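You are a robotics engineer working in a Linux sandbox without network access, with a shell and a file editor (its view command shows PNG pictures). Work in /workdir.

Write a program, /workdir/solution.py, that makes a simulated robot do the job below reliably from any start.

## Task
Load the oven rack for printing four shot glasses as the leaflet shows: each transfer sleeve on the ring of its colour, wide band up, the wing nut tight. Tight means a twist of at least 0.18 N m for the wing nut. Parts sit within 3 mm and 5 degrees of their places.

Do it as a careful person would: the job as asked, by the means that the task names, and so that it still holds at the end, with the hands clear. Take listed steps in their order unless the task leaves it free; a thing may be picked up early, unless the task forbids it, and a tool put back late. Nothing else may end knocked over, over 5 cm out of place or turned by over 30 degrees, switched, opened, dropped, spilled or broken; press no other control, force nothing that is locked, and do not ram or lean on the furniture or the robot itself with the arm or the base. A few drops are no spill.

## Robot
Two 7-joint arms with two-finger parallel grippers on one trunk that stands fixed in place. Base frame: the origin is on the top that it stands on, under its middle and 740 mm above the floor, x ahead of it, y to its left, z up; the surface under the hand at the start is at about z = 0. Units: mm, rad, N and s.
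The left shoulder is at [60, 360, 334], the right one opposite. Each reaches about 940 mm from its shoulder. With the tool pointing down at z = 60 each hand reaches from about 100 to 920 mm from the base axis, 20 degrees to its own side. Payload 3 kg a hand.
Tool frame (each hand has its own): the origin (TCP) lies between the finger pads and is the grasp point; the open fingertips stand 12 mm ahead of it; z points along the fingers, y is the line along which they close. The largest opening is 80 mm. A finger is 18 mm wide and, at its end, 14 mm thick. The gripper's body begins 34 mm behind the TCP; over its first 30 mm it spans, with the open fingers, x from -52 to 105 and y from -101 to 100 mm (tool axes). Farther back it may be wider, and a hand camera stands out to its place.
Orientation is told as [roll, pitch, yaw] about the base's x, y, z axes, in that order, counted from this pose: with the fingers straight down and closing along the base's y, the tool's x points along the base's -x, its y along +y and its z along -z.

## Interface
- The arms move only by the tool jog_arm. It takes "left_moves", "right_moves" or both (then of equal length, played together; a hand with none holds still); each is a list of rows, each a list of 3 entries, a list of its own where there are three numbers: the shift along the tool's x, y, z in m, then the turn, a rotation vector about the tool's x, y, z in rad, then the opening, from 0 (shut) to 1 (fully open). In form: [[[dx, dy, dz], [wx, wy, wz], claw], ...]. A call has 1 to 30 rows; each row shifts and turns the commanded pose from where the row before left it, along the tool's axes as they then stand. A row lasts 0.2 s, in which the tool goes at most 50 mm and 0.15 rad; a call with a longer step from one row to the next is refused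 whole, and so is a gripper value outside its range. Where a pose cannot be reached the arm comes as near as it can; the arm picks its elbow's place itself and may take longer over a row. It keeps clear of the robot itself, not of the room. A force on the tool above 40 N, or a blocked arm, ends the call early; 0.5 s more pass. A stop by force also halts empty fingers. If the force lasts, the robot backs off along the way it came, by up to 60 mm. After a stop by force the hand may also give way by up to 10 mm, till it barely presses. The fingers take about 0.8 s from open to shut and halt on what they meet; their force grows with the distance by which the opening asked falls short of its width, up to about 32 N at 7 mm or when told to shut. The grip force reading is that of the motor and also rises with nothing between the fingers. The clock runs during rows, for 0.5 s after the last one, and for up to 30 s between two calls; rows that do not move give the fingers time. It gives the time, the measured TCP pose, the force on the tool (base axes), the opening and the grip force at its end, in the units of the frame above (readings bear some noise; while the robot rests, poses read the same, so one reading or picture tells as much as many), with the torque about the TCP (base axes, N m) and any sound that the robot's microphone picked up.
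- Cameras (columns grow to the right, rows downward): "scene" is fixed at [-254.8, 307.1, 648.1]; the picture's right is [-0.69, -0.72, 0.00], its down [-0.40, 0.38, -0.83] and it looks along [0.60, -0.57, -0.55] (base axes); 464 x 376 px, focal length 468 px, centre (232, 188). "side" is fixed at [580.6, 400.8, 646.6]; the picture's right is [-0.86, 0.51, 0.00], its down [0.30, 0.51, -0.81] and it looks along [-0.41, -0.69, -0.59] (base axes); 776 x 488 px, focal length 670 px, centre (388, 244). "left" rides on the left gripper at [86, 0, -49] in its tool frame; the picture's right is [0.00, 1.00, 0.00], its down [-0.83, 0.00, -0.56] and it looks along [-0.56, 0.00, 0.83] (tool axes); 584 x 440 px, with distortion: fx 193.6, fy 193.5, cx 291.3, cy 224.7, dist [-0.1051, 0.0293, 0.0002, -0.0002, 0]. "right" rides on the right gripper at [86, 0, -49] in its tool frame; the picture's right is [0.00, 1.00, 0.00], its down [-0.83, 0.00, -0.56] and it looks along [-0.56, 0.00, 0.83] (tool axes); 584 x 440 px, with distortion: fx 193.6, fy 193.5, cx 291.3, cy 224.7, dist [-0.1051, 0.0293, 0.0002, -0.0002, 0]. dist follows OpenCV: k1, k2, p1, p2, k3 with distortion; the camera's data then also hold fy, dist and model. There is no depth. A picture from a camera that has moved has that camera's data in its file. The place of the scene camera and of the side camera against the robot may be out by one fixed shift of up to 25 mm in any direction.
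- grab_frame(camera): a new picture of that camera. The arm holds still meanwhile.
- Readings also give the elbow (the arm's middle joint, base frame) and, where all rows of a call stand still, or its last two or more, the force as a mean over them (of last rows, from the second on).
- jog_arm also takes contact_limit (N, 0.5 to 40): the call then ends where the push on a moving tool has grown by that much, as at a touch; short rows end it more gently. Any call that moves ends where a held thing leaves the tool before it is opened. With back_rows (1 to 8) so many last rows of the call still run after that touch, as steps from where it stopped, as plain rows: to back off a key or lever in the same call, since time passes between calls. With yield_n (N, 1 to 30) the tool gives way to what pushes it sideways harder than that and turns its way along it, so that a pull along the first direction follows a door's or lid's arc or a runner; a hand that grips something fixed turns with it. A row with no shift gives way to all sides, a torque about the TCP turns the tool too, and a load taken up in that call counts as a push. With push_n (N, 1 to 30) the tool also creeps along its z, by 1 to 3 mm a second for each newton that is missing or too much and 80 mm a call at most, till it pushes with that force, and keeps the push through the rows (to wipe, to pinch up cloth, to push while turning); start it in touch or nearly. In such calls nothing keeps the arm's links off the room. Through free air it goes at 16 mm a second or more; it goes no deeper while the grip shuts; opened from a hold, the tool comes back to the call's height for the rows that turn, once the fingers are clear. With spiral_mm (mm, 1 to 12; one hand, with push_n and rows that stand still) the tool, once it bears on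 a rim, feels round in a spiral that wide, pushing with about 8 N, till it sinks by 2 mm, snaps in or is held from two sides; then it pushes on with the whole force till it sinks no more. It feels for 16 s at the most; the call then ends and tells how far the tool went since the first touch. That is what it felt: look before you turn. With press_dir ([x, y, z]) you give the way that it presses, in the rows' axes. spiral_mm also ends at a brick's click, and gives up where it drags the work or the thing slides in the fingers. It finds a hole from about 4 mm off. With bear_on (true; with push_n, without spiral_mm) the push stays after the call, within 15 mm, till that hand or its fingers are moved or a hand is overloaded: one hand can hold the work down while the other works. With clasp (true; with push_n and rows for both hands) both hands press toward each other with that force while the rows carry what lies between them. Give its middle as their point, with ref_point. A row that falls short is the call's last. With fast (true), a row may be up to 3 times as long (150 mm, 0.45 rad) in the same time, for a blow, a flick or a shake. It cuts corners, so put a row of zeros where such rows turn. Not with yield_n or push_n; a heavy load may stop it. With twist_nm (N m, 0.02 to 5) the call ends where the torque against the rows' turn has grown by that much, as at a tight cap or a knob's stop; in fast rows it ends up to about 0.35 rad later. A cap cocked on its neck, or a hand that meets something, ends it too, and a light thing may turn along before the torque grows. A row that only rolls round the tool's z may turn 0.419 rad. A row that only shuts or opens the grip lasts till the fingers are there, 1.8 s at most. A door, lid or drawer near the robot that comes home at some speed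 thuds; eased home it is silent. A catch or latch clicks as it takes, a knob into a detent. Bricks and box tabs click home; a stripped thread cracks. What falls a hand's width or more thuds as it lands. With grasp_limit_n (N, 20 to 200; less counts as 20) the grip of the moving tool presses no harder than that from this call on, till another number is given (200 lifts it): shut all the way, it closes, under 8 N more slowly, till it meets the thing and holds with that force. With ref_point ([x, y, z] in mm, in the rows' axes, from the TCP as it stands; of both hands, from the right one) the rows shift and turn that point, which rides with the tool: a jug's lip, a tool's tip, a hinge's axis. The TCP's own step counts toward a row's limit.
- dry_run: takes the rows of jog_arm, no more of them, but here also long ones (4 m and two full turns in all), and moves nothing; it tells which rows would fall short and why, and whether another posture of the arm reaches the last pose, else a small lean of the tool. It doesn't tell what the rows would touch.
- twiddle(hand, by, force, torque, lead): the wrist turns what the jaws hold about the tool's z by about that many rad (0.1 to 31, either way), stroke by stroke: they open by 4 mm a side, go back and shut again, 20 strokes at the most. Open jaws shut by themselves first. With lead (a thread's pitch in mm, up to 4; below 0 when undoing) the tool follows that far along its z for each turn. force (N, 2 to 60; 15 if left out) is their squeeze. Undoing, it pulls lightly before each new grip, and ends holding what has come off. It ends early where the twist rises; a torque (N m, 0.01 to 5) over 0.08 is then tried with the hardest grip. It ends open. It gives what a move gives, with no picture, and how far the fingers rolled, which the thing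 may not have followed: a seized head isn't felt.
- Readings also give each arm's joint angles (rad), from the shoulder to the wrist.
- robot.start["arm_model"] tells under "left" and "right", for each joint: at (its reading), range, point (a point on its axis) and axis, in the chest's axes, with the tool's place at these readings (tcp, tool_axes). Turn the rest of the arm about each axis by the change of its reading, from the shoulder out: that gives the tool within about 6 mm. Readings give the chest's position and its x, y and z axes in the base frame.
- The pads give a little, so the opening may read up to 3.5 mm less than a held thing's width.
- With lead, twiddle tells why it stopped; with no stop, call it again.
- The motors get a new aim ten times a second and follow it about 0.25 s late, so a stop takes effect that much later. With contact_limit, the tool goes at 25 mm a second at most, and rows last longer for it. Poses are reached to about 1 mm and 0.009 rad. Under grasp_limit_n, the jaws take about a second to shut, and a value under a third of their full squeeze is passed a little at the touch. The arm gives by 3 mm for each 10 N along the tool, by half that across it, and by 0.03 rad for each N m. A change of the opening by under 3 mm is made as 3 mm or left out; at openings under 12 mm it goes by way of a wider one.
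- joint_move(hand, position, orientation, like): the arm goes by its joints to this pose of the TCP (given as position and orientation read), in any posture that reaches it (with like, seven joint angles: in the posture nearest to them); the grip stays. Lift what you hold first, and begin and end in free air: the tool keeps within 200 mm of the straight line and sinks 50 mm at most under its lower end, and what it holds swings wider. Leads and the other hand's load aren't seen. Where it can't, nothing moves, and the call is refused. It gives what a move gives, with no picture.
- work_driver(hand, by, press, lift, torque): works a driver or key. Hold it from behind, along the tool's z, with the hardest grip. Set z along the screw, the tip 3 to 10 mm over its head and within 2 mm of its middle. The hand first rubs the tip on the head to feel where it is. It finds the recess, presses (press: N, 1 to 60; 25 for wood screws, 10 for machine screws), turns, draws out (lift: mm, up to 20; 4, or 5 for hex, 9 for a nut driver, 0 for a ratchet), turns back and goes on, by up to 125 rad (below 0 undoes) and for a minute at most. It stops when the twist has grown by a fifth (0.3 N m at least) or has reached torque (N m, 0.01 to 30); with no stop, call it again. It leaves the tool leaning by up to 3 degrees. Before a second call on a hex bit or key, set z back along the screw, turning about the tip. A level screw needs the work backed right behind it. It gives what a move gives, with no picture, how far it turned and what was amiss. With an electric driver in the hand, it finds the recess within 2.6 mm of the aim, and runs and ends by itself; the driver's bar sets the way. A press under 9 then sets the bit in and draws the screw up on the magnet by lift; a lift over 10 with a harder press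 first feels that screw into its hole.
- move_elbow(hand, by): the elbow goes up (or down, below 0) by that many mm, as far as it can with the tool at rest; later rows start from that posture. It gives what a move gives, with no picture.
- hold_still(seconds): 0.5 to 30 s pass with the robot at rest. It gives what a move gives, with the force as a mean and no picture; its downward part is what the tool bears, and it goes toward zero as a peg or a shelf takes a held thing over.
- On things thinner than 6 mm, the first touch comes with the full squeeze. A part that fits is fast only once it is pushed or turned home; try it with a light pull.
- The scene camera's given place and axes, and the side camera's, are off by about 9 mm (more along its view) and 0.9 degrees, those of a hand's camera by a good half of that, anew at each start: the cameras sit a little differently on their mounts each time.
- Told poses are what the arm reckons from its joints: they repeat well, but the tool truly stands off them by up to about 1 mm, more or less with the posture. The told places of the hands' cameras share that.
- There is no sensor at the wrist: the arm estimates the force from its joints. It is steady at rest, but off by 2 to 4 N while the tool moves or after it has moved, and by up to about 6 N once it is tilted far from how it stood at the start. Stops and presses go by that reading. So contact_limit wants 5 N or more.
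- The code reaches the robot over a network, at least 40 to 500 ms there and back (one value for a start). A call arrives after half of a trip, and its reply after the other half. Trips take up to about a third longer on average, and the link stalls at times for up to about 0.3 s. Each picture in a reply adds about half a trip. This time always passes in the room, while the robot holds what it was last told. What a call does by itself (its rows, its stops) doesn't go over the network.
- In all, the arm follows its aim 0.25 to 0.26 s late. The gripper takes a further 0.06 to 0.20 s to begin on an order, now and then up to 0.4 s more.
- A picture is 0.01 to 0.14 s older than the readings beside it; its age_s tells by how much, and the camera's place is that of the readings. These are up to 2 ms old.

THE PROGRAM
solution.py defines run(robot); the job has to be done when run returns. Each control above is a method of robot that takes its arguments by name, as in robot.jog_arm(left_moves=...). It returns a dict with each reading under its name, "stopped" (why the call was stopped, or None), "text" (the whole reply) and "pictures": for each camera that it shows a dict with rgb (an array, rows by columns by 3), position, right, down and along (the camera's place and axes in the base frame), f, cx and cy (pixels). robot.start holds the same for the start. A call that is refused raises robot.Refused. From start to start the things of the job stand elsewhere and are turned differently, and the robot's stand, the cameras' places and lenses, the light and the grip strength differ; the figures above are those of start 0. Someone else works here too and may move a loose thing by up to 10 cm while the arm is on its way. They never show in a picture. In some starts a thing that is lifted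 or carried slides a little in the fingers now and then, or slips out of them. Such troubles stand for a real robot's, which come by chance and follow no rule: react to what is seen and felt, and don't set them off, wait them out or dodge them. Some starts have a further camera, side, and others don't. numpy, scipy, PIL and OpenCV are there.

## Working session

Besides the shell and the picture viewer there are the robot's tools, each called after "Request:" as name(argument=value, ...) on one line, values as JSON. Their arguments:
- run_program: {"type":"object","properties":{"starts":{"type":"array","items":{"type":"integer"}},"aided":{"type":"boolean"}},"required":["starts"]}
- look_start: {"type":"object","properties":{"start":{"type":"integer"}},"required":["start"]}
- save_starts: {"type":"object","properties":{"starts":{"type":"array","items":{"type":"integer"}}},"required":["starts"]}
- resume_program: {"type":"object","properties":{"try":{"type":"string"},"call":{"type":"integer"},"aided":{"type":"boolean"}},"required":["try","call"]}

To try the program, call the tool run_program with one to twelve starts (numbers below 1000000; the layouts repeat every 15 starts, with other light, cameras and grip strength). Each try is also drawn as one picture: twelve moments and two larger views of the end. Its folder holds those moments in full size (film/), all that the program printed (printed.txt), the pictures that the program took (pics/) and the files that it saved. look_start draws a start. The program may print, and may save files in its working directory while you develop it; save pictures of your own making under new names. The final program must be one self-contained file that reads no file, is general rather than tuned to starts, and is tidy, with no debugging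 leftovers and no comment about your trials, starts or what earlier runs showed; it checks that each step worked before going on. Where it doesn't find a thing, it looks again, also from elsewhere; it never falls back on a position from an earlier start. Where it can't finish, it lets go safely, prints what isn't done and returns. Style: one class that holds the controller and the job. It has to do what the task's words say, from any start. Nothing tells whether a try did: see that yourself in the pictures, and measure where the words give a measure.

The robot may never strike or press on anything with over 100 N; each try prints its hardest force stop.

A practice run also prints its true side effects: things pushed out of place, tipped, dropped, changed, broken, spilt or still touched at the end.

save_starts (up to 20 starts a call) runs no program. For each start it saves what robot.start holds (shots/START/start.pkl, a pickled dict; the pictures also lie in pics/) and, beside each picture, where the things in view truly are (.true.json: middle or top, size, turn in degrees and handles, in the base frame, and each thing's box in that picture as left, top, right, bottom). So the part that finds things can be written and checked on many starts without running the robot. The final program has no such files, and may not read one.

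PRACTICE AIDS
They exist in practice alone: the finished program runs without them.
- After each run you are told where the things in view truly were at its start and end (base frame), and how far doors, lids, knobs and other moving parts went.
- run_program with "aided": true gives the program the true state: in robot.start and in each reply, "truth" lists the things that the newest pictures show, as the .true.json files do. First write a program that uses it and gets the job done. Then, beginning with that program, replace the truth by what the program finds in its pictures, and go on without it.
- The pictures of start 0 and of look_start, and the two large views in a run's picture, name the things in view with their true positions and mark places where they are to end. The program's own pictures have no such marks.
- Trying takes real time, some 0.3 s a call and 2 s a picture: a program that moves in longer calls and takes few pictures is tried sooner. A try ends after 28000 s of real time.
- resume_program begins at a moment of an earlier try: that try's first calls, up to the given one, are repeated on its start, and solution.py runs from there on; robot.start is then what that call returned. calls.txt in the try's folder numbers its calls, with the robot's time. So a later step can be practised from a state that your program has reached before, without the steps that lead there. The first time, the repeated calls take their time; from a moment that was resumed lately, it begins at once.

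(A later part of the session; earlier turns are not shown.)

```bash
cd /workdir; cat > dev/sec.sh <<'E'
# sec.sh RUN from-pattern [grep -v pattern]
sed -n "/$2/,\$p" /workdir/runs/$1/trace.txt | grep -v "pic \[${3:+\\|$3}" | sed 's/  */ /g; s/\[ /[/g; s/ \]/]/g; s/, /,/g; s/stopped in row/row/; s/jog_a //; s/.press_dir.*\]} /}/' | cut -c1-${W:-150}
E
bash dev/sec.sh 026_start0 "> tighten" | head -20; echo; bash dev/sec.sh 026_start3 "> tighten" | awk 'NR<20 || NR>60' | cut -c1-175
```

```text
> tighten 
 #392 joint r t511 [287.2,-326.0,790.0] [0,-20,9] F [1.0,-0.5,0.8] Tz 0.19 w 34.0 0.1 q [0.1,-0.7,0.0,1.5,0.0,2.0,-0.0] 
 < plan_turning <nut [254.08 -265.52 111.17] y-162 q0.77 @rod> = {ease=1.32 yaw=4.84}
 #393 l t512 [301.4,359.7,563.5] [0,26,0] F [1.6,-0.2,-0.6] Tz -0.07 w 56.0 0.0 
 #394 joint l t514 [253.4,-265.4,185.9] [0,0,-83] F [2.8,1.4,1.5] Tz 0.0 w 56.0 0.1 q [0.9,0.5,0.4,1.8,-0.3,0.9,0.0] 
 #396 l t516 [254.1,-266.0,186.6] [0,0,-173] F [0.4,-0.7,0.8] Tz 0.09 w 56.0 0.1 
 #398 l t518 [254.6,-265.8,186.4] [0,0,97] F [-0.2,0.8,1.6] Tz 0.07 w 56.0 0.0 
 < calibrate <rack [253.74 -265.58 0.32] y3 q0.78> [view view view] = False
 < spot_rack [view view view] = <rack [248.5 -266.5 0.] y4>
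 < calibrate <rack [248.5 -266.5 0.] y4> [view view view] = False
 < find_rack [view view view] = False
> withdraw 
 #400 l t520 [254.3,-265.7,186.1] [0,0,98] F [-0.1,1.2,2.2] Tz 0.09 w 56.0 0.0 {'contact_limit': 15} 
 #401 joint l t524 [301.1,360.2,563.8] [0,26,0] F [0.8,1.2,0.2] Tz 0.02 w 56.0 0.1 q [-0.0,-0.6,0.0,2.0,0.0,2.2,0.0] 
< withdraw = None
END real 379 s,robot 524 s,401 calls,121 pics

> tighten 
 #426 joint r t534 [287.3,-326.0,789.9] [0,-20,9] F [2.4,-0.3,1.7] Tz 0.16 w 33.9 0.1 q [0.1,-0.7,0.0,1.5,0.0,2.0,-0.0] 
 < plan_turning <nut [280.35 -385.27 111.37] y-8 q0.71 @rod> = {ease=1.29 yaw=4.71}
 #427 l t535 [301.8,359.7,563.1] [0,26,0] F [-2.8,2.9,-0.1] Tz 0.3 w 56.0 0.0 
 #428 joint l t538 [280.6,-385.4,186.3] [0,0,-90] F [-1.2,0.8,-0.9] Tz 0.04 w 56.0 0.1 q [0.8,1.1,0.9,1.0,-0.8,1.4,-0.0] 
 #430 l t540 [280.3,-385.1,186.2] [0,0,179] F [-1.9,-0.6,1.2] Tz 0.1 w 56.0 0.0 
 #432 l t542 [280.1,-385.0,186.3] [0,0,90] F [-1.1,-0.3,1.0] Tz 0.07 w 56.0 0.0 
 < calibrate <rack [280.4 -385.19 0.77] y0 q0.79> [view view view] = True
 < find_rack [view view view] = True
 < refit <nut [281.1 -385.36 111.77] y0 @rod> [view view view] = <nut [281.3 -385.96 112.] y-4 q0.72 @rod>
 < refit <nut [281.1 -385.36 111.77] y22 @rod> [view view view] = <nut [281.25 -385.94 111.99] y23 q0.58 @rod>
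 < refit <nut [281.1 -385.36 111.77] y45 @rod> [view view view] = <nut [281.29 -385.95 112.08] y47 q0.55 @rod>
 < refit <nut [281.1 -385.36 111.77] y68 @rod> [view view view] = <nut [281.33 -385.96 112.05] y63 q0.56 @rod>
 < refit <nut [281.1 -385.36 111.77] y90 @rod> [view view view] = <nut [281.19 -385.93 111.91] y85 q0.57 @rod>
 < refit <nut [281.1 -385.36 111.77] y112 @rod> [view view view] = <nut [281.25 -385.97 111.97] y109 q0.56 @rod>
 < refit <nut [281.1 -385.36 111.77] y135 @rod> [view view view] = <nut [281.22 -385.99 111.95] y135 q0.59 @rod>
 < refit <nut [281.1 -385.36 111.77] y158 @rod> [view view view] = <nut [281.18 -385.99 111.93] y162 q0.62 @rod>
 < sight_nut {ease=1.29 yaw=4.71} 111.00 = <nut [281.3 -385.96 112.] y-4 q0.72 @rod> (4s)
 #434 l t544 [280.5,-385.1,185.8] [0,0,177] F [-0.9,0.1,0.4] Tz 0.05 w 56.0 0.0 
 #476 l t649 [281.6,-384.6,120.6] [0,0,-88] F [1.4,0.2,-0.2] Tz 0.1 w 56.3 0.0 
 #477 l t651 [281.5,-384.7,120.5] [0,0,-88] F [2.8,-0.4,-0.2] Tz 0.14 w 16.2 20.8 
 #478 l t657 [281.5,-384.7,119.9] [0,0,91] F [-1.3,-0.3,-0.8] Tz 0.1 w 16.2 21.0 {'twist_nm': 0.28} 
 #479 l t659 [281.2,-384.7,119.9] [0,0,91] F [-0.7,0.5,-0.9] Tz -0.02 w 56.3 0.0 
 #480 l t662 [280.7,-384.9,120.8] [0,0,-88] F [-0.7,-0.3,1.3] Tz 0.15 w 56.3 0.0 
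 #481 l t662 [281.6,-384.8,119.6] [0,0,-89] F [-0.6,0.2,1.1] Tz 0.18 w 56.3 0.1 
 #482 l t664 [281.3,-384.8,119.6] [0,0,-89] F [-1.3,0.0,0.9] Tz 0.12 w 16.2 21.1 
 #483 l t670 [281.2,-384.9,118.9] [0,0,90] F [-1.2,0.6,-1.5] Tz -0.05 w 16.2 20.8 {'twist_nm': 0.28} 
 #484 l t672 [281.3,-384.7,119.9] [0,0,90] F [-1.9,0.7,1.1] Tz -0.06 w 56.3 0.1 
 #485 l t674 [280.9,-385.1,120.1] [0,0,-89] F [-1.2,1.5,-0.8] Tz 0.04 w 56.3 0.1 
 #486 l t675 [281.5,-385.1,120.0] [0,0,-90] F [-1.2,0.9,-0.9] Tz -0.02 w 56.3 0.0 
 #487 l t676 [281.4,-385.1,120.0] [0,0,-90] F [-1.7,1.0,-0.5] Tz -0.03 w 16.2 21.1 
 #488 l t686 [281.4,-384.5,119.3] [0,0,90] F [-2.3,6.9,-0.6] Tz 0.01 w 16.2 21.1 {'twist_nm': 0.28} 
 #489 l t688 [281.5,-384.5,119.3] [0,0,90] F [-0.6,1.4,-0.9] Tz -0.01 w 56.3 0.1 
 #490 l t690 [281.0,-386.1,120.5] [0,0,-89] F [-0.1,-1.6,0.9] Tz 0.17 w 56.3 0.1 
 #491 l t691 [281.7,-385.1,120.0] [0,0,-90] F [-0.3,-2.3,1.1] Tz 0.13 w 56.3 0.1 
 #492 l t692 [281.2,-385.1,119.8] [0,0,-90] F [-0.6,-2.0,1.1] Tz 0.16 w 16.2 20.6 
 #493 l t699 [281.2,-384.4,119.0] [0,0,90] F [-0.4,1.0,-1.5] Tz 0.11 w 16.2 21.0 {'twist_nm': 0.28} 
 #494 l t701 [281.4,-384.4,119.5] [0,0,90] F [0.0,1.2,1.3] Tz 0.02 w 56.3 0.1 
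 #495 l t703 [281.9,-384.9,119.4] [0,0,-89] F [-1.5,1.3,1.4] Tz 0.02 w 56.3 0.0 
 #496 l t704 [281.0,-384.9,120.8] [0,0,-89] F [-1.1,1.0,1.4] Tz 0.09 w 56.3 0.0 
 #497 l t705 [281.4,-385.4,121.1] [0,0,-89] F [0.1,-0.6,1.2] Tz 0.08 w 16.2 21.6 
 #498 l t711 [281.1,-384.2,120.4] [0,0,124] F [-1.6,-0.4,0.8] Tz 0.04 w 16.2 21.3 {'twist_nm': 0.28} STOP row 21 (left hand): the torque grew by the a
 #499 l t712 [281.1,-384.2,120.4] [0,0,124] F [-1.7,-0.3,0.4] Tz 0.13 w 56.3 0.0 
 #500 l t713 [281.1,-384.2,120.3] [0,0,124] F [-1.6,-0.6,0.3] Tz 0.14 w 16.2 20.7 
 #501 l t715 [281.2,-384.2,120.3] [0,0,99] F [-0.8,-0.6,0.0] Tz 0.16 w 17.1 20.9 {'twist_nm': 0.28} STOP row 4 (left hand): the torque grew by the amo
 #502 l t717 [281.2,-384.2,120.3] [0,0,99] F [-0.8,-0.8,-0.4] Tz 0.14 w 56.0 0.0 
 #503 l t718 [281.2,-384.2,120.2] [0,0,100] F [-0.8,-0.7,-0.2] Tz 0.18 w 17.1 20.9 
 #504 l t719 [281.3,-384.2,120.2] [0,0,92] F [-1.2,0.6,-1.0] Tz 0.16 w 16.8 20.7 {'twist_nm': 0.28} STOP row 2 (left hand): the torque grew by the amo
 #505 l t720 [281.3,-384.2,120.2] [0,0,92] F [-1.1,-0.7,-1.1] Tz 0.14 w 56.0 0.0 
 #506 l t723 [280.6,-384.0,120.6] [0,0,-88] F [-0.9,0.7,-0.1] Tz 0.12 w 56.0 0.1 
 #507 l t724 [281.6,-385.9,119.7] [0,0,-88] F [-0.8,0.7,0.3] Tz 0.02 w 56.0 0.0 
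 #508 l t725 [281.4,-385.9,119.8] [0,0,-88] F [-1.6,0.3,0.3] Tz 0.13 w 17.1 21.2 
 #509 l t726 [281.3,-385.6,119.8] [0,0,-93] F [-2.3,2.4,0.7] Tz 0.3 w 16.8 21.6 {'twist_nm': 0.28} STOP row 3 (left hand): the torque grew by the amou
 #510 l t727 [281.4,-385.5,119.7] [0,0,-93] F [-1.0,2.6,0.5] Tz 0.2 w 55.7 0.0 
 #511 l t728 [281.3,-385.5,119.6] [0,0,-93] F [-1.1,2.9,1.2] Tz 0.28 w 16.8 20.7 
 #512 l t730 [281.2,-385.7,119.6] [0,0,-100] F [-1.2,-1.6,0.4] Tz 0.17 w 16.8 20.8 {'twist_nm': 0.28} STOP row 3 (left hand): the torque grew by the a
 #513 l t731 [281.3,-385.7,119.6] [0,0,-100] F [-0.8,1.8,0.4] Tz 0.1 w 55.7 0.0 
 #514 l t732 [281.2,-384.9,119.4] [0,0,-100] F [0.1,1.5,0.6] Tz 0.01 w 16.8 21.0 
 #515 l t733 [281.1,-385.3,119.4] [0,0,-102] F [-0.9,-2.4,-0.7] Tz 0.21 w 17.1 20.9 {'twist_nm': 0.28} STOP row 2 (left hand): the torque grew by the 
 #516 l t734 [281.2,-385.3,119.4] [0,0,-102] F [-0.7,0.8,-1.0] Tz 0.13 w 56.0 0.0 
 #517 l t735 [281.1,-385.3,119.3] [0,0,-102] F [-0.9,-0.3,-1.0] Tz 0.2 w 16.8 21.2 
 #518 l t736 [281.2,-385.7,119.6] [0,0,-106] F [-2.1,-0.3,0.2] Tz 0.12 w 16.8 21.1 {'twist_nm': 0.28} STOP row 3 (left hand): the torque grew by the a
 #519 l t738 [281.2,-385.6,119.6] [0,0,-106] F [-1.5,0.7,-0.2] Tz 0.05 w 56.0 0.1 
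 #520 l t739 [281.2,-385.6,119.6] [0,0,-106] F [-2.0,0.3,-0.2] Tz 0.05 w 16.8 20.4 
 #521 l t740 [281.0,-385.7,119.6] [0,0,-110] F [-0.1,-2.2,-1.3] Tz 0.18 w 16.8 20.8 {'twist_nm': 0.28} STOP row 2 (left hand): the torque grew by the 
 #522 l t741 [281.1,-385.7,119.5] [0,0,-110] F [-0.1,0.2,-1.0] Tz 0.07 w 55.7 0.1 
 #523 l t742 [281.1,-385.7,119.4] [0,0,-110] F [0.3,-0.6,-0.9] Tz 0.13 w 16.8 21.0 
 #524 l t743 [281.3,-385.2,119.4] [0,0,-116] F [-1.4,2.1,0.5] Tz 0.22 w 17.1 21.1 {'twist_nm': 0.28} STOP row 3 (left hand): the torque grew by the am
 #525 l t744 [281.3,-385.2,119.3] [0,0,-116] F [-0.9,0.8,0.7] Tz 0.07 w 56.0 0.0 
 #526 l t746 [281.3,-385.2,119.3] [0,0,-115] F [-1.2,1.3,0.6] Tz 0.14 w 17.1 20.8 
 #527 l t746 [281.3,-385.2,119.3] [0,0,-116] F [-1.1,0.5,1.6] Tz 0.23 w 17.1 21.1 {'twist_nm': 0.28} STOP row 2 (left hand): the torque grew by the am
 #528 l t748 [281.3,-385.2,119.2] [0,0,-116] F [-0.9,0.5,0.7] Tz 0.08 w 56.0 0.0 
 #529 l t749 [281.3,-385.2,119.1] [0,0,-116] F [-0.8,1.6,2.0] Tz 0.13 w 17.1 21.4 
 #530 l t750 [281.1,-385.4,119.1] [0,0,-117] F [-0.6,-0.7,-1.6] Tz 0.21 w 16.8 21.1 {'twist_nm': 0.28} STOP row 2 (left hand): the torque grew by the 
 #531 l t751 [281.3,-385.2,118.6] [0,0,-117] F [-0.2,1.2,-1.4] Tz 0.0 w 56.0 0.1 
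 #532 l t752 [281.3,-385.2,118.5] [0,0,-117] F [-0.2,0.7,-1.5] Tz 0.03 w 16.8 21.1 
 #533 l t753 [281.5,-384.8,118.5] [0,0,-120] F [-1.4,1.7,-0.6] Tz 0.36 w 17.1 21.5 {'twist_nm': 0.28} STOP row 2 (left hand): the torque grew by the a
 #534 l t754 [281.5,-384.8,118.4] [0,0,-120] F [-1.1,0.3,-0.8] Tz 0.05 w 56.3 0.1 
 < run_down [281.1 -385.36 120.27] 1.50 = True (163s)
 #535 l t756 [280.6,-385.1,183.7] [0,0,-120] F [-1.7,1.0,-1.0] Tz -0.07 w 56.3 0.0 
 #536 joint l t757 [280.4,-385.2,186.2] [0,0,-90] F [-2.3,1.1,2.1] Tz -0.07 w 56.3 0.1 q [0.8,1.1,0.9,1.0,-0.8,1.4,0.0] 
 TRUTH wing nut [280.0,-385.0,115.0] yaw 96.0 tilt 0 [104.0,125.0]
 #538 l t759 [279.9,-384.7,185.9] [0,0,180] F [0.7,0.3,-0.6] Tz 0.14 w 56.3 0.1 
 #540 l t761 [280.6,-384.8,186.0] [0,0,90] F [1.0,1.5,-0.2] Tz 0.11 w 56.3 0.1 
 < calibrate <rack [281.1 -385.36 0.77] y-1 q0.79> [view view view] = True
 < find_rack [view view view] = True
 < refit <nut [281.29 -385.34 104.77] y0 @rod> [view view view] = <nut [281.53 -385.8 104.74] y0 q0.54 @rod>
 < refit <nut [281.29 -385.34 104.77] y22 @rod> [view view view] = <nut [281.57 -385.81 104.76] y25 q0.56 @rod>
 < refit <nut [281.29 -385.34 104.77] y45 @rod> [view view view] = <nut [281.55 -385.77 104.76] y43 q0.57 @rod>
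 < refit <nut [281.29 -385.34 104.77] y68 @rod> [view view view] = <nut [281.52 -385.8 104.72] y69 q0.56 @rod>
 < refit <nut [281.29 -385.34 104.77] y90 @rod> [view view view] = <nut [281.46 -385.84 104.64] y96 q0.75 @rod>
 < refit <nut [281.29 -385.34 104.77] y112 @rod> [view view view] = <nut [281.51 -385.81 104.73] y113 q0.60 @rod>
 < refit <nut [281.29 -385.34 104.77] y135 @rod> [view view view] = <nut [281.43 -385.84 104.67] y131 q0.60 @rod>
 < refit <nut [281.29 -385.34 104.77] y158 @rod> [view view view] = <nut [281.46 -385.79 104.68] y156 q0.54 @rod>
 < sight_nut {ease=1.29 yaw=4.71} 104.00 = <nut [281.46 -385.84 104.64] y96 q0.75 @rod> (3s)
< tighten = None (173s)
> withdraw 
 #542 l t762 [280.4,-384.9,186.2] [0,0,90] F [1.1,1.8,-0.3] Tz 0.04 w 56.3 0.0 {'contact_limit': 15} 
 #543 joint l t767 [301.5,360.3,564.0] [0,26,0] F [-1.5,2.0,0.2] Tz 0.12 w 56.3 0.0 q [-0.0,-0.6,0.0,2.0,0.0,2.2,0.0] 
< withdraw = None
END real 548 s,robot 767 s,543 calls,131 pics
```

```bash
cd /workdir; W=105 bash dev/sec.sh 026_start1 "> tighten" "refit\|sight_nut" | awk 'NR>60' | sed 's/{.twist_nm.: 0.28}/T/; s/(left hand).*//' | awk '/ T/||/TRUTH/||/</||p{print} {p=/ T /||/ T$/}' | cut -c1-100; grep -n -i "twist\|torque" runs/026_start1/calls.txt | head -3
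```

```text
 #414 l t641 [291.4,-397.7,119.7] [0,0,157] F [0.9,-0.4,-0.9] Tz -0.05 w 17.2 31.0 
 #415 l t644 [291.0,-397.9,119.4] [0,0,87] F [0.8,-1.2,-1.1] Tz 0.09 w 17.2 30.8 T 
 #416 l t645 [292.0,-397.6,119.4] [0,0,87] F [1.2,-0.2,-1.7] Tz 0.0 w 56.1 0.0 
 #417 l t648 [291.5,-397.6,119.6] [0,0,-92] F [2.1,-0.1,-1.8] Tz -0.2 w 56.1 0.1 
 #418 l t649 [290.9,-397.8,119.6] [0,0,-93] F [1.2,-0.1,-0.9] Tz -0.14 w 56.1 0.0 
 #419 l t650 [291.1,-398.1,120.0] [0,0,-93] F [3.5,-3.5,-0.7] Tz -0.07 w 17.2 30.8 
 #420 l t656 [291.1,-396.7,119.3] [0,0,88] F [1.8,5.4,-0.4] Tz -0.17 w 17.2 30.8 T 
 #421 l t658 [291.2,-396.7,119.3] [0,0,88] F [1.5,-0.4,-1.3] Tz -0.18 w 56.1 0.1 
 #422 l t660 [290.3,-397.8,120.1] [0,0,-91] F [1.0,-0.3,-1.8] Tz -0.05 w 56.1 0.1 
 #423 l t661 [290.1,-397.7,119.6] [0,0,-91] F [1.5,0.0,-1.7] Tz -0.05 w 56.1 0.1 
 #424 l t663 [291.0,-397.7,119.6] [0,0,-91] F [2.9,-0.4,-0.8] Tz -0.02 w 17.2 31.7 
 #425 l t668 [291.2,-397.1,119.0] [0,0,88] F [4.8,0.0,-1.4] Tz -0.17 w 17.2 31.2 T 
 #426 l t670 [290.0,-397.2,119.1] [0,0,88] F [0.8,-0.8,-0.5] Tz -0.2 w 56.1 0.0 
 #427 l t672 [290.2,-397.9,120.1] [0,0,-92] F [0.0,-0.1,-1.6] Tz -0.07 w 56.1 0.1 
 #428 l t673 [290.0,-397.9,119.6] [0,0,-92] F [0.2,-0.4,-2.0] Tz -0.06 w 56.1 0.0 
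 #429 l t675 [291.2,-397.5,119.7] [0,0,-92] F [2.3,0.1,-0.9] Tz -0.04 w 17.2 31.5 
 #430 l t681 [291.0,-397.0,118.9] [0,0,89] F [3.8,1.0,-0.8] Tz -0.14 w 17.2 31.0 T 
 #431 l t682 [290.5,-397.2,119.0] [0,0,89] F [0.5,-0.2,-1.2] Tz -0.06 w 56.1 0.1 
 #432 l t685 [290.2,-396.9,118.5] [0,0,-91] F [0.9,0.4,-1.3] Tz 0.0 w 56.1 0.0 
 #433 l t686 [289.9,-397.8,120.5] [0,0,-91] F [1.0,-1.1,-1.3] Tz -0.07 w 56.1 0.0 
 #434 l t687 [291.2,-397.8,120.5] [0,0,-91] F [3.6,-1.5,-0.6] Tz -0.12 w 17.2 30.8 
 #435 l t694 [291.0,-397.0,119.9] [0,0,88] F [0.1,4.9,-1.6] Tz -0.2 w 17.2 30.8 T 
 #436 l t696 [291.0,-397.0,119.8] [0,0,88] F [0.1,0.0,-1.8] Tz -0.13 w 56.1 0.0 
 #437 l t698 [289.7,-397.5,120.4] [0,0,-91] F [0.4,0.0,-0.5] Tz -0.11 w 56.1 0.1 
 #438 l t699 [291.5,-398.3,120.0] [0,0,-92] F [0.6,-0.8,-0.6] Tz -0.08 w 56.1 0.0 
 #439 l t701 [291.0,-398.4,120.1] [0,0,-92] F [0.4,0.0,-0.9] Tz -0.04 w 17.2 30.7 
 #440 l t705 [291.1,-397.4,120.1] [0,0,165] F [0.5,-0.3,-0.3] Tz -0.12 w 16.2 31.3 T STO
 #441 l t706 [291.1,-397.4,120.0] [0,0,165] F [1.1,0.2,-0.5] Tz -0.12 w 56.4 0.0 
 #442 l t708 [291.1,-397.4,120.0] [0,0,165] F [0.6,0.3,-0.7] Tz -0.08 w 16.2 31.6 
 #443 l t709 [291.5,-397.6,120.0] [0,0,153] F [1.4,-0.4,0.2] Tz -0.02 w 16.5 30.9 T STOP
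 #444 l t710 [291.5,-397.6,119.9] [0,0,153] F [0.3,-0.3,0.2] Tz -0.09 w 55.4 0.0 
 #445 l t712 [291.6,-397.6,119.9] [0,0,153] F [-0.3,-0.2,0.4] Tz -0.05 w 16.5 30.7 
 #446 l t713 [291.6,-397.7,119.9] [0,0,148] F [1.2,-0.7,-1.1] Tz 0.0 w 16.5 31.1 T STOP 
 #447 l t715 [291.6,-397.7,119.9] [0,0,148] F [0.5,-0.3,-1.6] Tz -0.17 w 56.4 0.0 
 #448 l t716 [291.6,-397.7,119.9] [0,0,149] F [0.6,-1.9,-1.5] Tz -0.05 w 16.5 31.1 
 #449 l t717 [291.5,-397.7,119.9] [0,0,144] F [1.5,-1.7,0.1] Tz -0.02 w 16.5 30.9 T STOP
 #450 l t719 [291.5,-397.7,119.8] [0,0,144] F [1.3,-1.0,-0.4] Tz -0.17 w 56.4 0.0 
 #451 l t720 [291.5,-397.7,119.8] [0,0,144] F [1.5,-0.9,-0.4] Tz -0.1 w 16.5 31.3 
 #452 l t721 [291.4,-397.7,119.8] [0,0,139] F [0.6,-1.3,-1.3] Tz 0.13 w 16.5 31.0 T STOP
 #453 l t723 [291.4,-397.7,119.8] [0,0,139] F [0.6,-0.5,-1.3] Tz -0.04 w 56.4 0.2 
 #454 l t724 [291.4,-397.7,119.7] [0,0,139] F [0.8,-0.7,-1.3] Tz 0.07 w 16.5 31.3 
 #455 l t725 [291.4,-397.7,119.7] [0,0,134] F [1.0,-2.7,-1.0] Tz -0.17 w 16.5 31.3 T STO
 #456 l t727 [291.4,-397.7,119.7] [0,0,134] F [0.7,-0.8,-0.8] Tz -0.22 w 55.4 0.2 
 #457 l t728 [291.4,-397.7,119.7] [0,0,134] F [0.8,-1.4,-0.7] Tz -0.18 w 16.5 31.0 
 #458 l t729 [291.5,-397.8,119.7] [0,0,133] F [0.4,-1.5,-2.3] Tz -0.12 w 16.8 31.2 T STO
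 #459 l t730 [291.5,-397.8,119.7] [0,0,133] F [0.4,-0.1,-2.3] Tz -0.16 w 55.8 0.0 
 #460 l t732 [291.5,-397.8,119.6] [0,0,133] F [0.1,0.0,-1.7] Tz -0.16 w 16.8 30.8 
 #461 l t733 [291.4,-397.7,119.6] [0,0,131] F [0.4,-0.4,-1.3] Tz -0.16 w 16.8 31.1 T STO
 #462 l t734 [291.4,-397.7,119.6] [0,0,131] F [0.6,-0.4,-1.6] Tz -0.16 w 55.8 0.0 
 #463 l t735 [291.4,-397.7,119.6] [0,0,131] F [0.5,-0.4,-1.6] Tz -0.16 w 55.8 0.3 
 < run_down [290.29 -397.66 119.78] 2.43 = False (142s)
 #464 l t737 [291.1,-397.8,184.0] [0,0,131] F [1.5,0.2,-2.1] Tz -0.21 w 55.8 0.1 
 #465 joint l t741 [289.7,-398.4,186.0] [0,0,-90] F [1.4,0.4,-0.6] Tz -0.14 w 55.8 0.0 q [0.8,1.3,1.
 TRUTH wing nut [291.0,-397.0,115.0] yaw 164.0 tilt 0 [104.0,125.0]
 #467 l t743 [290.0,-397.8,186.0] [0,0,180] F [0.9,-0.5,-0.2] Tz -0.1 w 55.8 0.1 
 #469 l t746 [289.5,-398.1,186.1] [0,0,90] F [1.3,-1.2,-1.9] Tz -0.07 w 55.8 0.0 
 < calibrate <rack [290.29 -397.66 0.28] y-3 q0.80> [view view view] = True
 < find_rack [view view view] = True
 #471 l t748 [290.1,-397.9,186.1] [0,0,164] F [0.8,-0.2,-2.3] Tz -0.1 w 55.8 0.0 
 #472 l t749 [289.0,-398.0,151.9] [0,0,163] F [0.5,-1.2,-1.0] Tz -0.07 w 55.8 0.1 
 #473 l t751 [289.7,-397.3,119.4] [0,0,164] F [1.2,-0.5,-1.0] Tz -0.04 w 55.8 0.1 {'contact_limit': 
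 #474 l t752 [289.8,-397.2,119.8] [0,0,164] F [1.4,0.3,-1.3] Tz -0.05 w 17.2 30.7 
 #475 l t754 [290.1,-396.8,119.9] [0,0,140] F [0.5,-1.1,-1.1] Tz 0.21 w 16.2 31.4 T STOP
 #476 l t756 [290.1,-396.8,119.8] [0,0,139] F [1.0,-1.3,-1.3] Tz -0.06 w 56.1 0.0 
 #477 l t757 [290.1,-396.8,119.8] [0,0,139] F [1.1,-0.9,-1.0] Tz 0.03 w 16.2 30.6 
 #478 l t758 [290.7,-397.0,119.8] [0,0,130] F [0.5,0.5,-1.4] Tz -0.02 w 16.8 31.7 T STOP
 #479 l t760 [290.8,-397.0,119.7] [0,0,130] F [0.6,0.1,-1.6] Tz -0.1 w 55.8 0.1 
 #480 l t761 [290.7,-397.0,119.7] [0,0,130] F [0.4,0.0,-1.5] Tz -0.07 w 16.8 31.4 
 #481 l t762 [290.8,-397.1,119.7] [0,0,129] F [0.0,0.1,-1.5] Tz -0.16 w 16.8 31.3 T STOP
 #482 l t763 [290.8,-397.1,119.7] [0,0,129] F [0.0,-0.3,-1.5] Tz -0.19 w 55.8 0.0 
 #483 l t765 [290.8,-397.1,119.7] [0,0,129] F [0.0,-0.3,-1.5] Tz -0.1 w 16.8 30.8 
 #484 l t766 [291.0,-397.3,119.7] [0,0,127] F [1.4,0.2,-0.9] Tz -0.06 w 16.8 31.2 T STOP
 #485 l t767 [291.0,-397.3,119.6] [0,0,127] F [0.7,-0.5,-1.4] Tz -0.21 w 55.4 0.1 
 #486 l t769 [291.0,-397.3,119.6] [0,0,127] F [0.7,-1.1,-1.7] Tz -0.23 w 16.5 31.0 
 #487 l t770 [291.1,-397.4,119.6] [0,0,124] F [0.6,-0.2,-0.2] Tz 0.08 w 16.8 31.1 T STOP
 #488 l t771 [291.0,-397.4,119.5] [0,0,124] F [0.8,-0.5,-0.9] Tz 0.05 w 55.8 0.1 
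 #489 l t773 [291.1,-397.4,119.4] [0,0,124] F [1.4,0.0,-0.2] Tz 0.01 w 16.8 31.1 
 #490 l t774 [291.1,-397.5,119.4] [0,0,124] F [0.6,-0.4,-1.4] Tz -0.08 w 16.8 31.2 T STO
 #491 l t775 [291.1,-397.5,119.4] [0,0,124] F [0.3,-0.4,-1.5] Tz -0.12 w 55.8 0.1 
 #492 l t776 [291.1,-397.5,119.4] [0,0,124] F [0.6,-0.3,-1.5] Tz -0.1 w 16.8 31.1 
 #493 l t778 [291.2,-397.5,119.5] [0,0,122] F [0.8,-1.1,-2.0] Tz 0.14 w 16.8 31.2 T STOP
 #494 l t779 [291.1,-397.5,119.4] [0,0,122] F [0.9,-0.1,-2.1] Tz -0.13 w 55.4 0.0 
 #495 l t780 [291.1,-397.5,119.4] [0,0,122] F [1.1,0.4,-1.7] Tz -0.15 w 16.8 31.1 
 #496 l t782 [291.1,-397.4,119.4] [0,0,120] F [-0.5,-0.9,-1.0] Tz 0.17 w 16.8 30.8 T STO
 #497 l t783 [291.1,-397.4,119.4] [0,0,120] F [0.1,-0.8,-0.9] Tz 0.02 w 55.8 0.0 
 #498 l t785 [291.1,-397.4,119.3] [0,0,120] F [0.0,-0.6,-1.2] Tz 0.11 w 16.8 30.8 
 #499 l t786 [291.1,-397.4,119.3] [0,0,119] F [1.6,0.3,-1.0] Tz -0.15 w 16.8 30.9 T STOP
 #500 l t787 [291.1,-397.4,119.3] [0,0,119] F [1.3,-0.4,-1.4] Tz -0.12 w 55.8 0.0 
 #501 l t789 [291.1,-397.4,119.3] [0,0,119] F [1.4,-0.2,-1.3] Tz -0.06 w 16.8 31.1 
 #502 l t790 [291.1,-397.4,119.3] [0,0,118] F [0.1,-0.9,-0.2] Tz -0.07 w 16.8 30.4 T STO
 #503 l t791 [291.1,-397.4,119.3] [0,0,118] F [0.2,-0.8,-0.5] Tz -0.08 w 55.8 0.0 
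 #504 l t793 [291.1,-397.4,119.2] [0,0,118] F [-0.3,-1.2,-0.7] Tz -0.13 w 16.8 31.1 
 #505 l t794 [291.1,-397.4,119.2] [0,0,116] F [1.8,0.2,-0.5] Tz 0.01 w 16.8 31.1 T STOP 
 #506 l t795 [291.1,-397.4,119.1] [0,0,116] F [1.5,0.6,-0.8] Tz -0.07 w 55.4 0.2 
 #507 l t797 [291.1,-397.4,119.1] [0,0,116] F [1.4,0.2,-0.7] Tz -0.1 w 16.5 31.1 
 #508 l t798 [291.1,-397.4,119.1] [0,0,114] F [0.3,0.3,-1.9] Tz 0.2 w 16.8 31.0 T STOP r
 #509 l t800 [291.1,-397.4,119.0] [0,0,114] F [0.1,0.3,-2.1] Tz 0.16 w 55.8 0.0 
 #510 l t801 [291.1,-397.4,119.0] [0,0,114] F [-0.5,0.1,-1.9] Tz 0.19 w 16.8 30.9 
 #511 l t802 [291.0,-397.3,119.0] [0,0,113] F [-0.1,-0.2,0.3] Tz -0.05 w 16.8 31.5 T STO
 #512 l t803 [290.9,-397.3,118.9] [0,0,113] F [0.0,-0.5,0.0] Tz -0.18 w 55.8 0.1 
 #513 l t805 [290.9,-397.3,118.8] [0,0,113] F [0.4,-0.7,-0.1] Tz 0.04 w 16.8 31.4 
 #514 l t806 [290.9,-397.2,118.8] [0,0,113] F [0.8,0.0,-0.5] Tz 0.01 w 16.8 31.1 T STOP 
 #515 l t807 [290.9,-397.2,118.7] [0,0,112] F [0.6,-0.7,-1.2] Tz -0.11 w 55.8 0.1 
 #516 l t809 [290.9,-397.2,118.7] [0,0,112] F [0.8,-0.9,-0.9] Tz 0.01 w 16.8 30.8 
 #517 l t810 [290.9,-397.3,118.7] [0,0,112] F [0.4,-0.1,-1.7] Tz 0.0 w 16.8 30.9 T STOP 
 #518 l t812 [290.9,-397.3,118.7] [0,0,111] F [0.5,-0.2,-2.1] Tz -0.11 w 55.8 0.0 
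 #519 l t813 [290.9,-397.3,118.7] [0,0,111] F [0.2,0.2,-2.0] Tz 0.05 w 16.8 31.3 
 #520 l t814 [291.0,-397.4,118.7] [0,0,111] F [-0.2,-1.0,-1.7] Tz 0.08 w 16.8 30.8 T STO
 #521 l t816 [291.0,-397.4,118.7] [0,0,111] F [0.0,-0.5,-1.4] Tz -0.07 w 55.8 0.0 
 #522 l t817 [291.0,-397.4,118.6] [0,0,111] F [0.5,0.0,-1.2] Tz 0.0 w 16.8 30.9 
 #523 l t818 [291.0,-397.4,118.6] [0,0,111] F [1.1,0.9,-1.9] Tz 0.06 w 16.8 30.9 T STOP 
 #524 l t819 [291.0,-397.4,118.6] [0,0,111] F [0.7,0.4,-1.9] Tz -0.11 w 55.8 0.1 
 #525 l t821 [290.9,-397.4,118.6] [0,0,111] F [1.1,0.3,-1.9] Tz 0.05 w 16.8 31.4 
 #526 l t822 [291.0,-397.4,118.6] [0,0,110] F [0.6,0.1,-0.1] Tz 0.05 w 16.8 30.9 T STOP 
 #527 l t823 [291.0,-397.4,118.5] [0,0,111] F [0.6,-0.6,-0.7] Tz 0.08 w 55.8 0.0 
 #528 l t824 [291.0,-397.4,118.5] [0,0,111] F [0.1,-0.4,-0.7] Tz 0.17 w 16.8 30.9 
 #529 l t826 [291.0,-397.4,118.5] [0,0,110] F [1.0,-0.8,-1.0] Tz -0.04 w 16.8 31.0 T STO
 #530 l t827 [291.0,-397.4,118.4] [0,0,110] F [1.1,-0.2,-1.0] Tz -0.16 w 55.8 0.1 
 #531 l t828 [291.0,-397.4,118.4] [0,0,110] F [1.2,-0.2,-1.1] Tz -0.06 w 16.8 30.7 
 #532 l t829 [291.0,-397.5,118.4] [0,0,111] F [1.7,0.5,-0.1] Tz 0.06 w 16.8 31.1 T STOP 
 #533 l t831 [291.0,-397.7,118.3] [0,0,110] F [0.8,0.2,-0.6] Tz 0.0 w 55.8 0.0 
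 #534 l t832 [291.0,-397.7,118.3] [0,0,110] F [1.0,0.8,-0.2] Tz 0.02 w 16.8 30.8 
 #535 l t833 [291.0,-397.7,118.3] [0,0,109] F [1.1,-0.3,-0.8] Tz -0.12 w 16.8 31.5 T STO
 #536 l t834 [291.0,-397.7,118.2] [0,0,109] F [0.6,-1.0,-1.4] Tz -0.33 w 55.8 0.1 
 #537 l t836 [291.0,-397.7,118.2] [0,0,109] F [1.1,-0.1,-0.9] Tz -0.32 w 16.8 30.5 
 #538 l t837 [291.0,-397.6,118.2] [0,0,109] F [1.5,-1.2,-1.7] Tz 0.02 w 16.8 31.1 T STOP
 #539 l t838 [291.0,-397.6,118.1] [0,0,109] F [1.5,-0.1,-1.5] Tz -0.16 w 55.8 0.0 
 #540 l t840 [291.0,-397.6,118.1] [0,0,109] F [1.4,0.9,-1.1] Tz -0.06 w 16.8 30.8 
 #541 l t841 [291.0,-397.6,118.1] [0,0,108] F [0.9,-0.7,-0.3] Tz 0.12 w 16.8 31.2 T STOP
 #542 l t842 [291.0,-397.6,118.1] [0,0,108] F [0.9,-0.1,-0.5] Tz 0.01 w 55.8 0.1 
 #543 l t844 [291.0,-397.6,118.0] [0,0,108] F [1.0,0.3,-0.3] Tz 0.12 w 16.8 30.5 
 #544 l t845 [291.0,-397.6,118.0] [0,0,107] F [0.7,-0.4,-1.3] Tz -0.23 w 17.2 30.7 T STO
 #545 l t846 [291.0,-397.6,118.0] [0,0,107] F [0.3,0.2,-1.1] Tz -0.26 w 55.8 0.0 
 #546 l t847 [291.0,-397.6,118.0] [0,0,107] F [0.5,0.1,-1.2] Tz -0.26 w 55.8 0.1 
 < run_down [289.91 -397.27 119.78] 1.29 = False (79s)
 #547 l t849 [291.3,-397.6,182.4] [0,0,107] F [-0.1,0.7,-2.1] Tz -0.3 w 55.8 0.0 
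 #548 joint l t854 [289.7,-398.3,186.5] [0,0,-90] F [0.0,-0.6,-2.1] Tz -0.15 w 55.8 0.0 q [0.8,1.3,1
 #550 l t856 [290.1,-398.4,186.2] [0,0,180] F [0.9,0.0,-1.9] Tz -0.05 w 55.8 0.1 
 #552 l t858 [290.0,-397.6,185.6] [0,0,90] F [0.0,-0.3,-2.1] Tz -0.09 w 55.8 0.1 
 < calibrate <rack [289.91 -397.27 0.28] y-3 q0.80> [view view view] = True
 < find_rack [view view view] = True
 #554 l t860 [289.8,-398.2,186.1] [0,0,142] F [0.8,-0.2,-1.3] Tz -0.16 w 55.8 0.0 
 #555 l t862 [289.7,-397.1,151.7] [0,0,142] F [0.8,0.2,-1.6] Tz -0.06 w 55.8 0.0 
 #556 l t864 [290.2,-397.9,119.7] [0,1,142] F [1.7,-0.2,-0.8] Tz 0.15 w 55.8 0.0 {'contact_limit': 7
 #557 l t865 [290.8,-397.2,119.8] [0,1,142] F [2.1,2.3,-2.1] Tz 0.03 w 17.2 31.1 
 #558 l t867 [291.0,-397.5,119.7] [0,1,106] F [1.9,0.4,-1.3] Tz 0.15 w 17.2 30.8 T STOP 
 #559 l t868 [291.0,-397.5,119.7] [0,1,106] F [0.4,0.3,-1.5] Tz -0.04 w 56.1 0.1 
 #560 l t870 [291.0,-397.5,119.7] [0,1,107] F [-0.2,0.2,-1.7] Tz 0.18 w 17.2 30.8 
 #561 l t871 [291.0,-397.4,119.7] [0,1,105] F [0.7,-0.2,-2.8] Tz 0.08 w 17.2 30.8 T STOP
 #562 l t873 [291.0,-397.4,119.7] [0,1,105] F [0.8,-0.3,-2.6] Tz -0.02 w 56.1 0.1 
 #563 l t874 [291.0,-397.4,119.6] [0,0,105] F [1.0,-0.3,-2.3] Tz 0.04 w 16.8 31.2 
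 #564 l t875 [291.0,-397.4,119.6] [0,0,105] F [0.2,0.2,-1.3] Tz 0.23 w 16.8 31.2 T STOP 
 #565 l t877 [291.0,-397.4,119.6] [0,0,106] F [0.6,0.2,-1.3] Tz 0.0 w 55.8 0.0 
 #566 l t878 [291.0,-397.4,119.6] [0,0,106] F [0.7,-0.4,-1.4] Tz 0.18 w 16.8 30.7 
 #567 l t879 [291.0,-397.4,119.6] [0,0,105] F [0.5,-0.8,-0.8] Tz -0.13 w 16.8 30.3 T STO
 #568 l t881 [291.0,-397.4,119.6] [0,0,105] F [0.4,-0.6,-1.0] Tz -0.16 w 55.8 0.2 
 #569 l t882 [291.0,-397.4,119.6] [0,0,105] F [0.4,-0.8,-1.0] Tz -0.12 w 16.8 30.5 
 #570 l t884 [290.9,-397.3,119.6] [0,0,105] F [-0.6,-0.5,-1.2] Tz 0.03 w 16.8 31.5 T STO
 #571 l t885 [291.0,-397.3,119.5] [0,0,105] F [0.1,-1.0,-1.3] Tz -0.11 w 55.8 0.0 
 #572 l t886 [290.9,-397.3,119.5] [0,0,105] F [0.3,-0.4,-0.2] Tz -0.12 w 16.8 30.9 
 #573 l t887 [291.0,-397.3,119.5] [0,0,104] F [-0.7,0.2,-1.0] Tz 0.04 w 16.8 30.5 T STOP
 #574 l t889 [291.0,-397.3,119.4] [0,0,104] F [-0.7,0.7,-1.1] Tz -0.1 w 55.8 0.1 
 #575 l t890 [291.0,-397.3,119.4] [0,0,105] F [-0.6,0.3,-0.8] Tz -0.09 w 16.8 31.4 
 #576 l t891 [291.0,-397.4,119.4] [0,0,104] F [1.1,0.3,-0.4] Tz 0.37 w 17.2 31.2 T STOP 
 #577 l t892 [291.0,-397.4,119.4] [0,0,104] F [0.9,0.0,-0.5] Tz 0.16 w 55.8 0.0 
 #578 l t894 [291.0,-397.4,119.3] [0,0,104] F [0.8,-0.1,-0.4] Tz 0.22 w 16.8 30.5 
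 #579 l t895 [291.1,-397.4,119.3] [0,0,103] F [1.1,0.4,-1.0] Tz 0.04 w 17.2 30.7 T STOP 
 #580 l t896 [291.3,-397.6,119.2] [0,0,103] F [0.7,0.0,-0.8] Tz -0.11 w 55.8 0.1 
 #581 l t898 [291.3,-397.6,119.2] [0,0,103] F [0.6,0.2,-0.6] Tz -0.04 w 17.2 30.8 
 #582 l t899 [291.5,-397.8,119.2] [0,0,103] F [2.9,-0.7,-1.2] Tz -0.13 w 16.8 31.5 T STO
 #583 l t901 [291.4,-397.8,119.2] [0,0,102] F [2.5,0.7,-1.2] Tz -0.29 w 55.8 0.0 
 #584 l t902 [291.4,-397.8,119.2] [0,0,102] F [2.1,1.4,-1.1] Tz -0.25 w 16.8 31.2 
 #585 l t903 [291.5,-397.7,119.2] [0,0,102] F [0.2,-1.6,-1.6] Tz 0.08 w 16.8 30.4 T STOP
 #586 l t904 [291.5,-397.7,119.2] [0,0,102] F [0.0,-1.3,-1.4] Tz -0.15 w 55.8 0.1 
 #587 l t906 [291.5,-397.7,119.1] [0,0,102] F [-0.1,-0.6,-1.0] Tz -0.09 w 16.8 31.6 
 #588 l t907 [291.4,-397.5,119.1] [0,0,101] F [-0.3,0.9,-0.9] Tz -0.01 w 16.8 30.9 T STO
 #589 l t908 [291.4,-397.5,119.1] [0,0,101] F [0.4,-0.2,-0.9] Tz -0.06 w 55.8 0.1 
 #590 l t910 [291.5,-397.5,119.0] [0,0,101] F [0.2,-0.1,-0.9] Tz -0.05 w 16.8 30.8 
 #591 l t911 [291.5,-397.5,119.0] [0,0,101] F [0.2,-1.7,-0.6] Tz 0.12 w 16.8 30.8 T STOP
 #592 l t912 [291.4,-397.5,119.0] [0,0,101] F [0.6,-1.2,-0.7] Tz -0.04 w 55.8 0.2 
 #593 l t914 [291.5,-397.5,119.0] [0,0,101] F [0.4,-1.0,-0.5] Tz -0.09 w 16.8 30.5 
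 #594 l t915 [291.5,-397.5,119.0] [0,0,101] F [0.8,-0.4,-1.3] Tz 0.02 w 17.2 30.9 T STOP
 #595 l t916 [291.4,-397.5,119.0] [0,0,100] F [0.6,-0.1,-1.0] Tz -0.11 w 55.8 0.0 
 #596 l t918 [291.5,-397.5,119.0] [0,0,100] F [0.5,-0.5,-1.0] Tz -0.02 w 17.2 31.6 
 #597 l t919 [291.5,-397.5,118.9] [0,0,100] F [0.3,-1.2,-1.2] Tz 0.13 w 17.2 31.1 T STOP
 #598 l t920 [291.5,-397.5,118.8] [0,0,100] F [0.6,-1.1,-1.2] Tz -0.04 w 56.1 0.0 
 #599 l t921 [291.5,-397.6,118.8] [0,0,100] F [0.4,-1.3,-1.2] Tz 0.19 w 17.2 30.9 
 #600 l t922 [291.6,-397.4,118.8] [0,0,100] F [1.1,0.9,-1.0] Tz -0.02 w 16.8 31.5 T STOP
 #601 l t924 [291.5,-397.5,118.7] [0,0,100] F [1.2,0.7,-1.4] Tz -0.07 w 55.8 0.1 
 #602 l t925 [291.6,-397.4,118.7] [0,0,100] F [1.6,1.1,-1.0] Tz -0.06 w 16.8 31.3 
 #603 l t926 [291.6,-397.4,118.7] [0,0,99] F [1.2,-0.4,-1.5] Tz 0.28 w 17.2 30.4 T STOP 
 #604 l t928 [291.5,-397.4,118.5] [0,0,99] F [1.2,-0.3,-1.6] Tz 0.08 w 55.8 0.1 
 #605 l t929 [291.5,-397.4,118.5] [0,0,100] F [1.1,-0.2,-1.6] Tz 0.18 w 16.8 30.9 
 #606 l t930 [291.6,-397.3,118.5] [0,0,99] F [0.5,-0.2,-1.4] Tz 0.01 w 17.2 30.9 T STOP 
 #607 l t932 [291.5,-397.3,118.4] [0,0,99] F [0.7,0.1,-1.2] Tz -0.06 w 55.8 0.1 
 #608 l t934 [291.9,-397.8,118.6] [0,0,-81] F [1.0,-0.9,-2.0] Tz -0.3 w 55.8 0.0 
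 #609 l t935 [289.7,-397.0,119.7] [0,0,-81] F [-0.8,-0.9,-2.1] Tz -0.24 w 55.8 0.0 
 #610 l t937 [291.4,-396.8,119.8] [0,0,-81] F [2.4,-1.4,-2.2] Tz -0.01 w 16.8 30.1 
 #611 l t938 [291.1,-397.1,119.8] [0,0,-81] F [-0.2,0.5,-0.7] Tz 0.0 w 16.8 30.6 T STOP 
 #612 l t939 [291.1,-397.1,119.7] [0,0,-81] F [0.4,-0.2,-1.5] Tz -0.07 w 55.8 0.1 
 #613 l t940 [291.1,-397.1,119.7] [0,0,-81] F [0.8,-0.6,-1.6] Tz 0.04 w 16.8 31.3 
 #614 l t942 [291.4,-397.3,119.7] [0,0,-83] F [1.6,-1.2,0.1] Tz 0.14 w 16.8 31.2 T STOP 
 #615 l t943 [291.3,-397.3,119.6] [0,0,-83] F [0.7,-0.2,-0.1] Tz -0.01 w 55.8 0.0 
 #616 l t945 [291.4,-397.3,119.6] [0,0,-83] F [0.9,-0.4,-0.1] Tz 0.13 w 16.8 31.1 
 #617 l t946 [291.5,-396.9,119.6] [0,0,-83] F [1.0,2.2,0.1] Tz -0.19 w 16.8 31.3 T STOP 
 #618 l t947 [291.4,-396.9,119.5] [0,0,-83] F [1.3,-0.2,-0.5] Tz -0.28 w 55.8 0.1 
 #619 l t948 [291.4,-396.9,119.5] [0,0,-83] F [1.5,-0.4,-0.6] Tz -0.18 w 16.8 30.4 
 #620 l t950 [291.6,-396.8,119.5] [0,0,-84] F [0.6,1.1,-0.3] Tz 0.07 w 16.8 31.0 T STOP 
 #621 l t951 [291.6,-396.7,119.5] [0,0,-84] F [0.5,-0.4,-0.8] Tz -0.07 w 55.8 0.1 
 #622 l t952 [291.6,-396.8,119.5] [0,0,-84] F [0.4,0.0,-0.2] Tz -0.08 w 16.8 31.2 
 #623 l t953 [291.7,-397.0,119.5] [0,0,-85] F [0.6,0.0,-0.9] Tz 0.11 w 16.8 30.7 T STOP 
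 #624 l t955 [291.6,-397.0,119.4] [0,0,-85] F [-0.1,-0.4,-1.4] Tz -0.06 w 55.8 0.1 
 #625 l t956 [291.7,-397.0,119.4] [0,0,-85] F [0.9,-0.8,-1.4] Tz 0.05 w 16.8 30.5 
 #626 l t957 [291.8,-397.0,119.4] [0,0,-86] F [1.1,-1.2,-1.1] Tz 0.19 w 16.8 31.0 T STOP
 #627 l t958 [291.8,-397.0,119.4] [0,0,-86] F [0.4,-0.9,-0.9] Tz -0.07 w 55.8 0.1 
 #628 l t960 [291.8,-397.0,119.4] [0,0,-86] F [0.4,-1.5,-1.0] Tz 0.06 w 16.8 31.0 
 #629 l t961 [292.1,-397.5,119.3] [0,0,-87] F [0.5,-3.0,-1.3] Tz 0.09 w 16.8 31.2 T STOP
 #630 l t962 [292.0,-397.1,119.0] [0,0,-87] F [1.1,-0.6,-1.7] Tz -0.08 w 55.8 0.0 
 #631 l t963 [292.0,-397.1,119.0] [0,0,-87] F [0.9,-0.6,-1.7] Tz -0.09 w 55.8 0.0 
 < run_down [289.88 -397.52 119.78] 0.90 = False (86s)
 #632 l t965 [292.1,-397.2,184.0] [0,0,-87] F [-0.5,-0.6,-1.3] Tz -0.21 w 55.8 0.1 
 #633 joint l t966 [290.0,-397.8,185.9] [0,0,-90] F [0.7,-0.7,-0.4] Tz -0.18 w 55.8 0.0 q [0.8,1.3,1
 TRUTH white shot glass [325.0,-448.0,48.0] yaw -106.0 tilt 0 [8.0,88.0]
 TRUTH sunrise transfer sleeve [259.0,-345.0,45.0] yaw -115.0 tilt 0 [8.0,82.0]
 TRUTH silicone wrap [326.0,-447.0,40.0] yaw -120.0 tilt 0 [8.0,72.0]
 TRUTH white shot glass [343.0,-364.0,48.0] yaw -105.0 tilt 0 [8.0,88.0]
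 TRUTH flower transfer sleeve [240.0,-430.0,45.0] yaw 158.0 tilt 0 [8.0,82.0]
 TRUTH silicone wrap [239.0,-431.0,40.0] yaw -160.0 tilt 0 [8.0,72.0]
 TRUTH white shot glass [241.0,-430.0,48.0] yaw 142.0 tilt 0 [8.0,88.0]
 TRUTH mountain transfer sleeve [326.0,-448.0,45.0] yaw -140.0 tilt 0 [8.0,82.0]
 TRUTH silicone wrap [344.0,-363.0,40.0] yaw -100.0 tilt 0 [8.0,72.0]
 TRUTH white shot glass [259.0,-346.0,48.0] yaw 137.0 tilt 0 [8.0,88.0]
 TRUTH wave transfer sleeve [343.0,-363.0,45.0] yaw -16.0 tilt 0 [8.0,82.0]
 TRUTH silicone wrap [260.0,-344.0,40.0] yaw -125.0 tilt 0 [8.0,72.0]
 #635 l t968 [289.7,-398.2,185.6] [0,0,180] F [0.3,-0.3,-1.2] Tz -0.19 w 55.8 0.0 
 #637 l t971 [290.3,-398.2,186.2] [0,0,90] F [0.3,-1.0,-1.4] Tz 0.01 w 55.8 0.1 
 < calibrate <rack [289.88 -397.52 0.28] y-3 q0.80> [view view view] = False
 < spot_rack [view view view] = <rack [290.5 -397. 0.] y-14>
 < calibrate <rack [290.5 -397. 0.] y-14> [view view view] = False
 < find_rack [view view view] = False
 #639 l t973 [290.0,-398.2,186.0] [0,0,90] F [-0.4,-0.5,-1.6] Tz -0.08 w 55.8 0.1 {'contact_limit': 
 #640 joint l t978 [300.8,360.4,563.1] [0,26,0] F [-1.5,-0.8,-2.3] Tz -0.17 w 55.8 0.0 q [-0.0,-0.6,
< withdraw = None
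```

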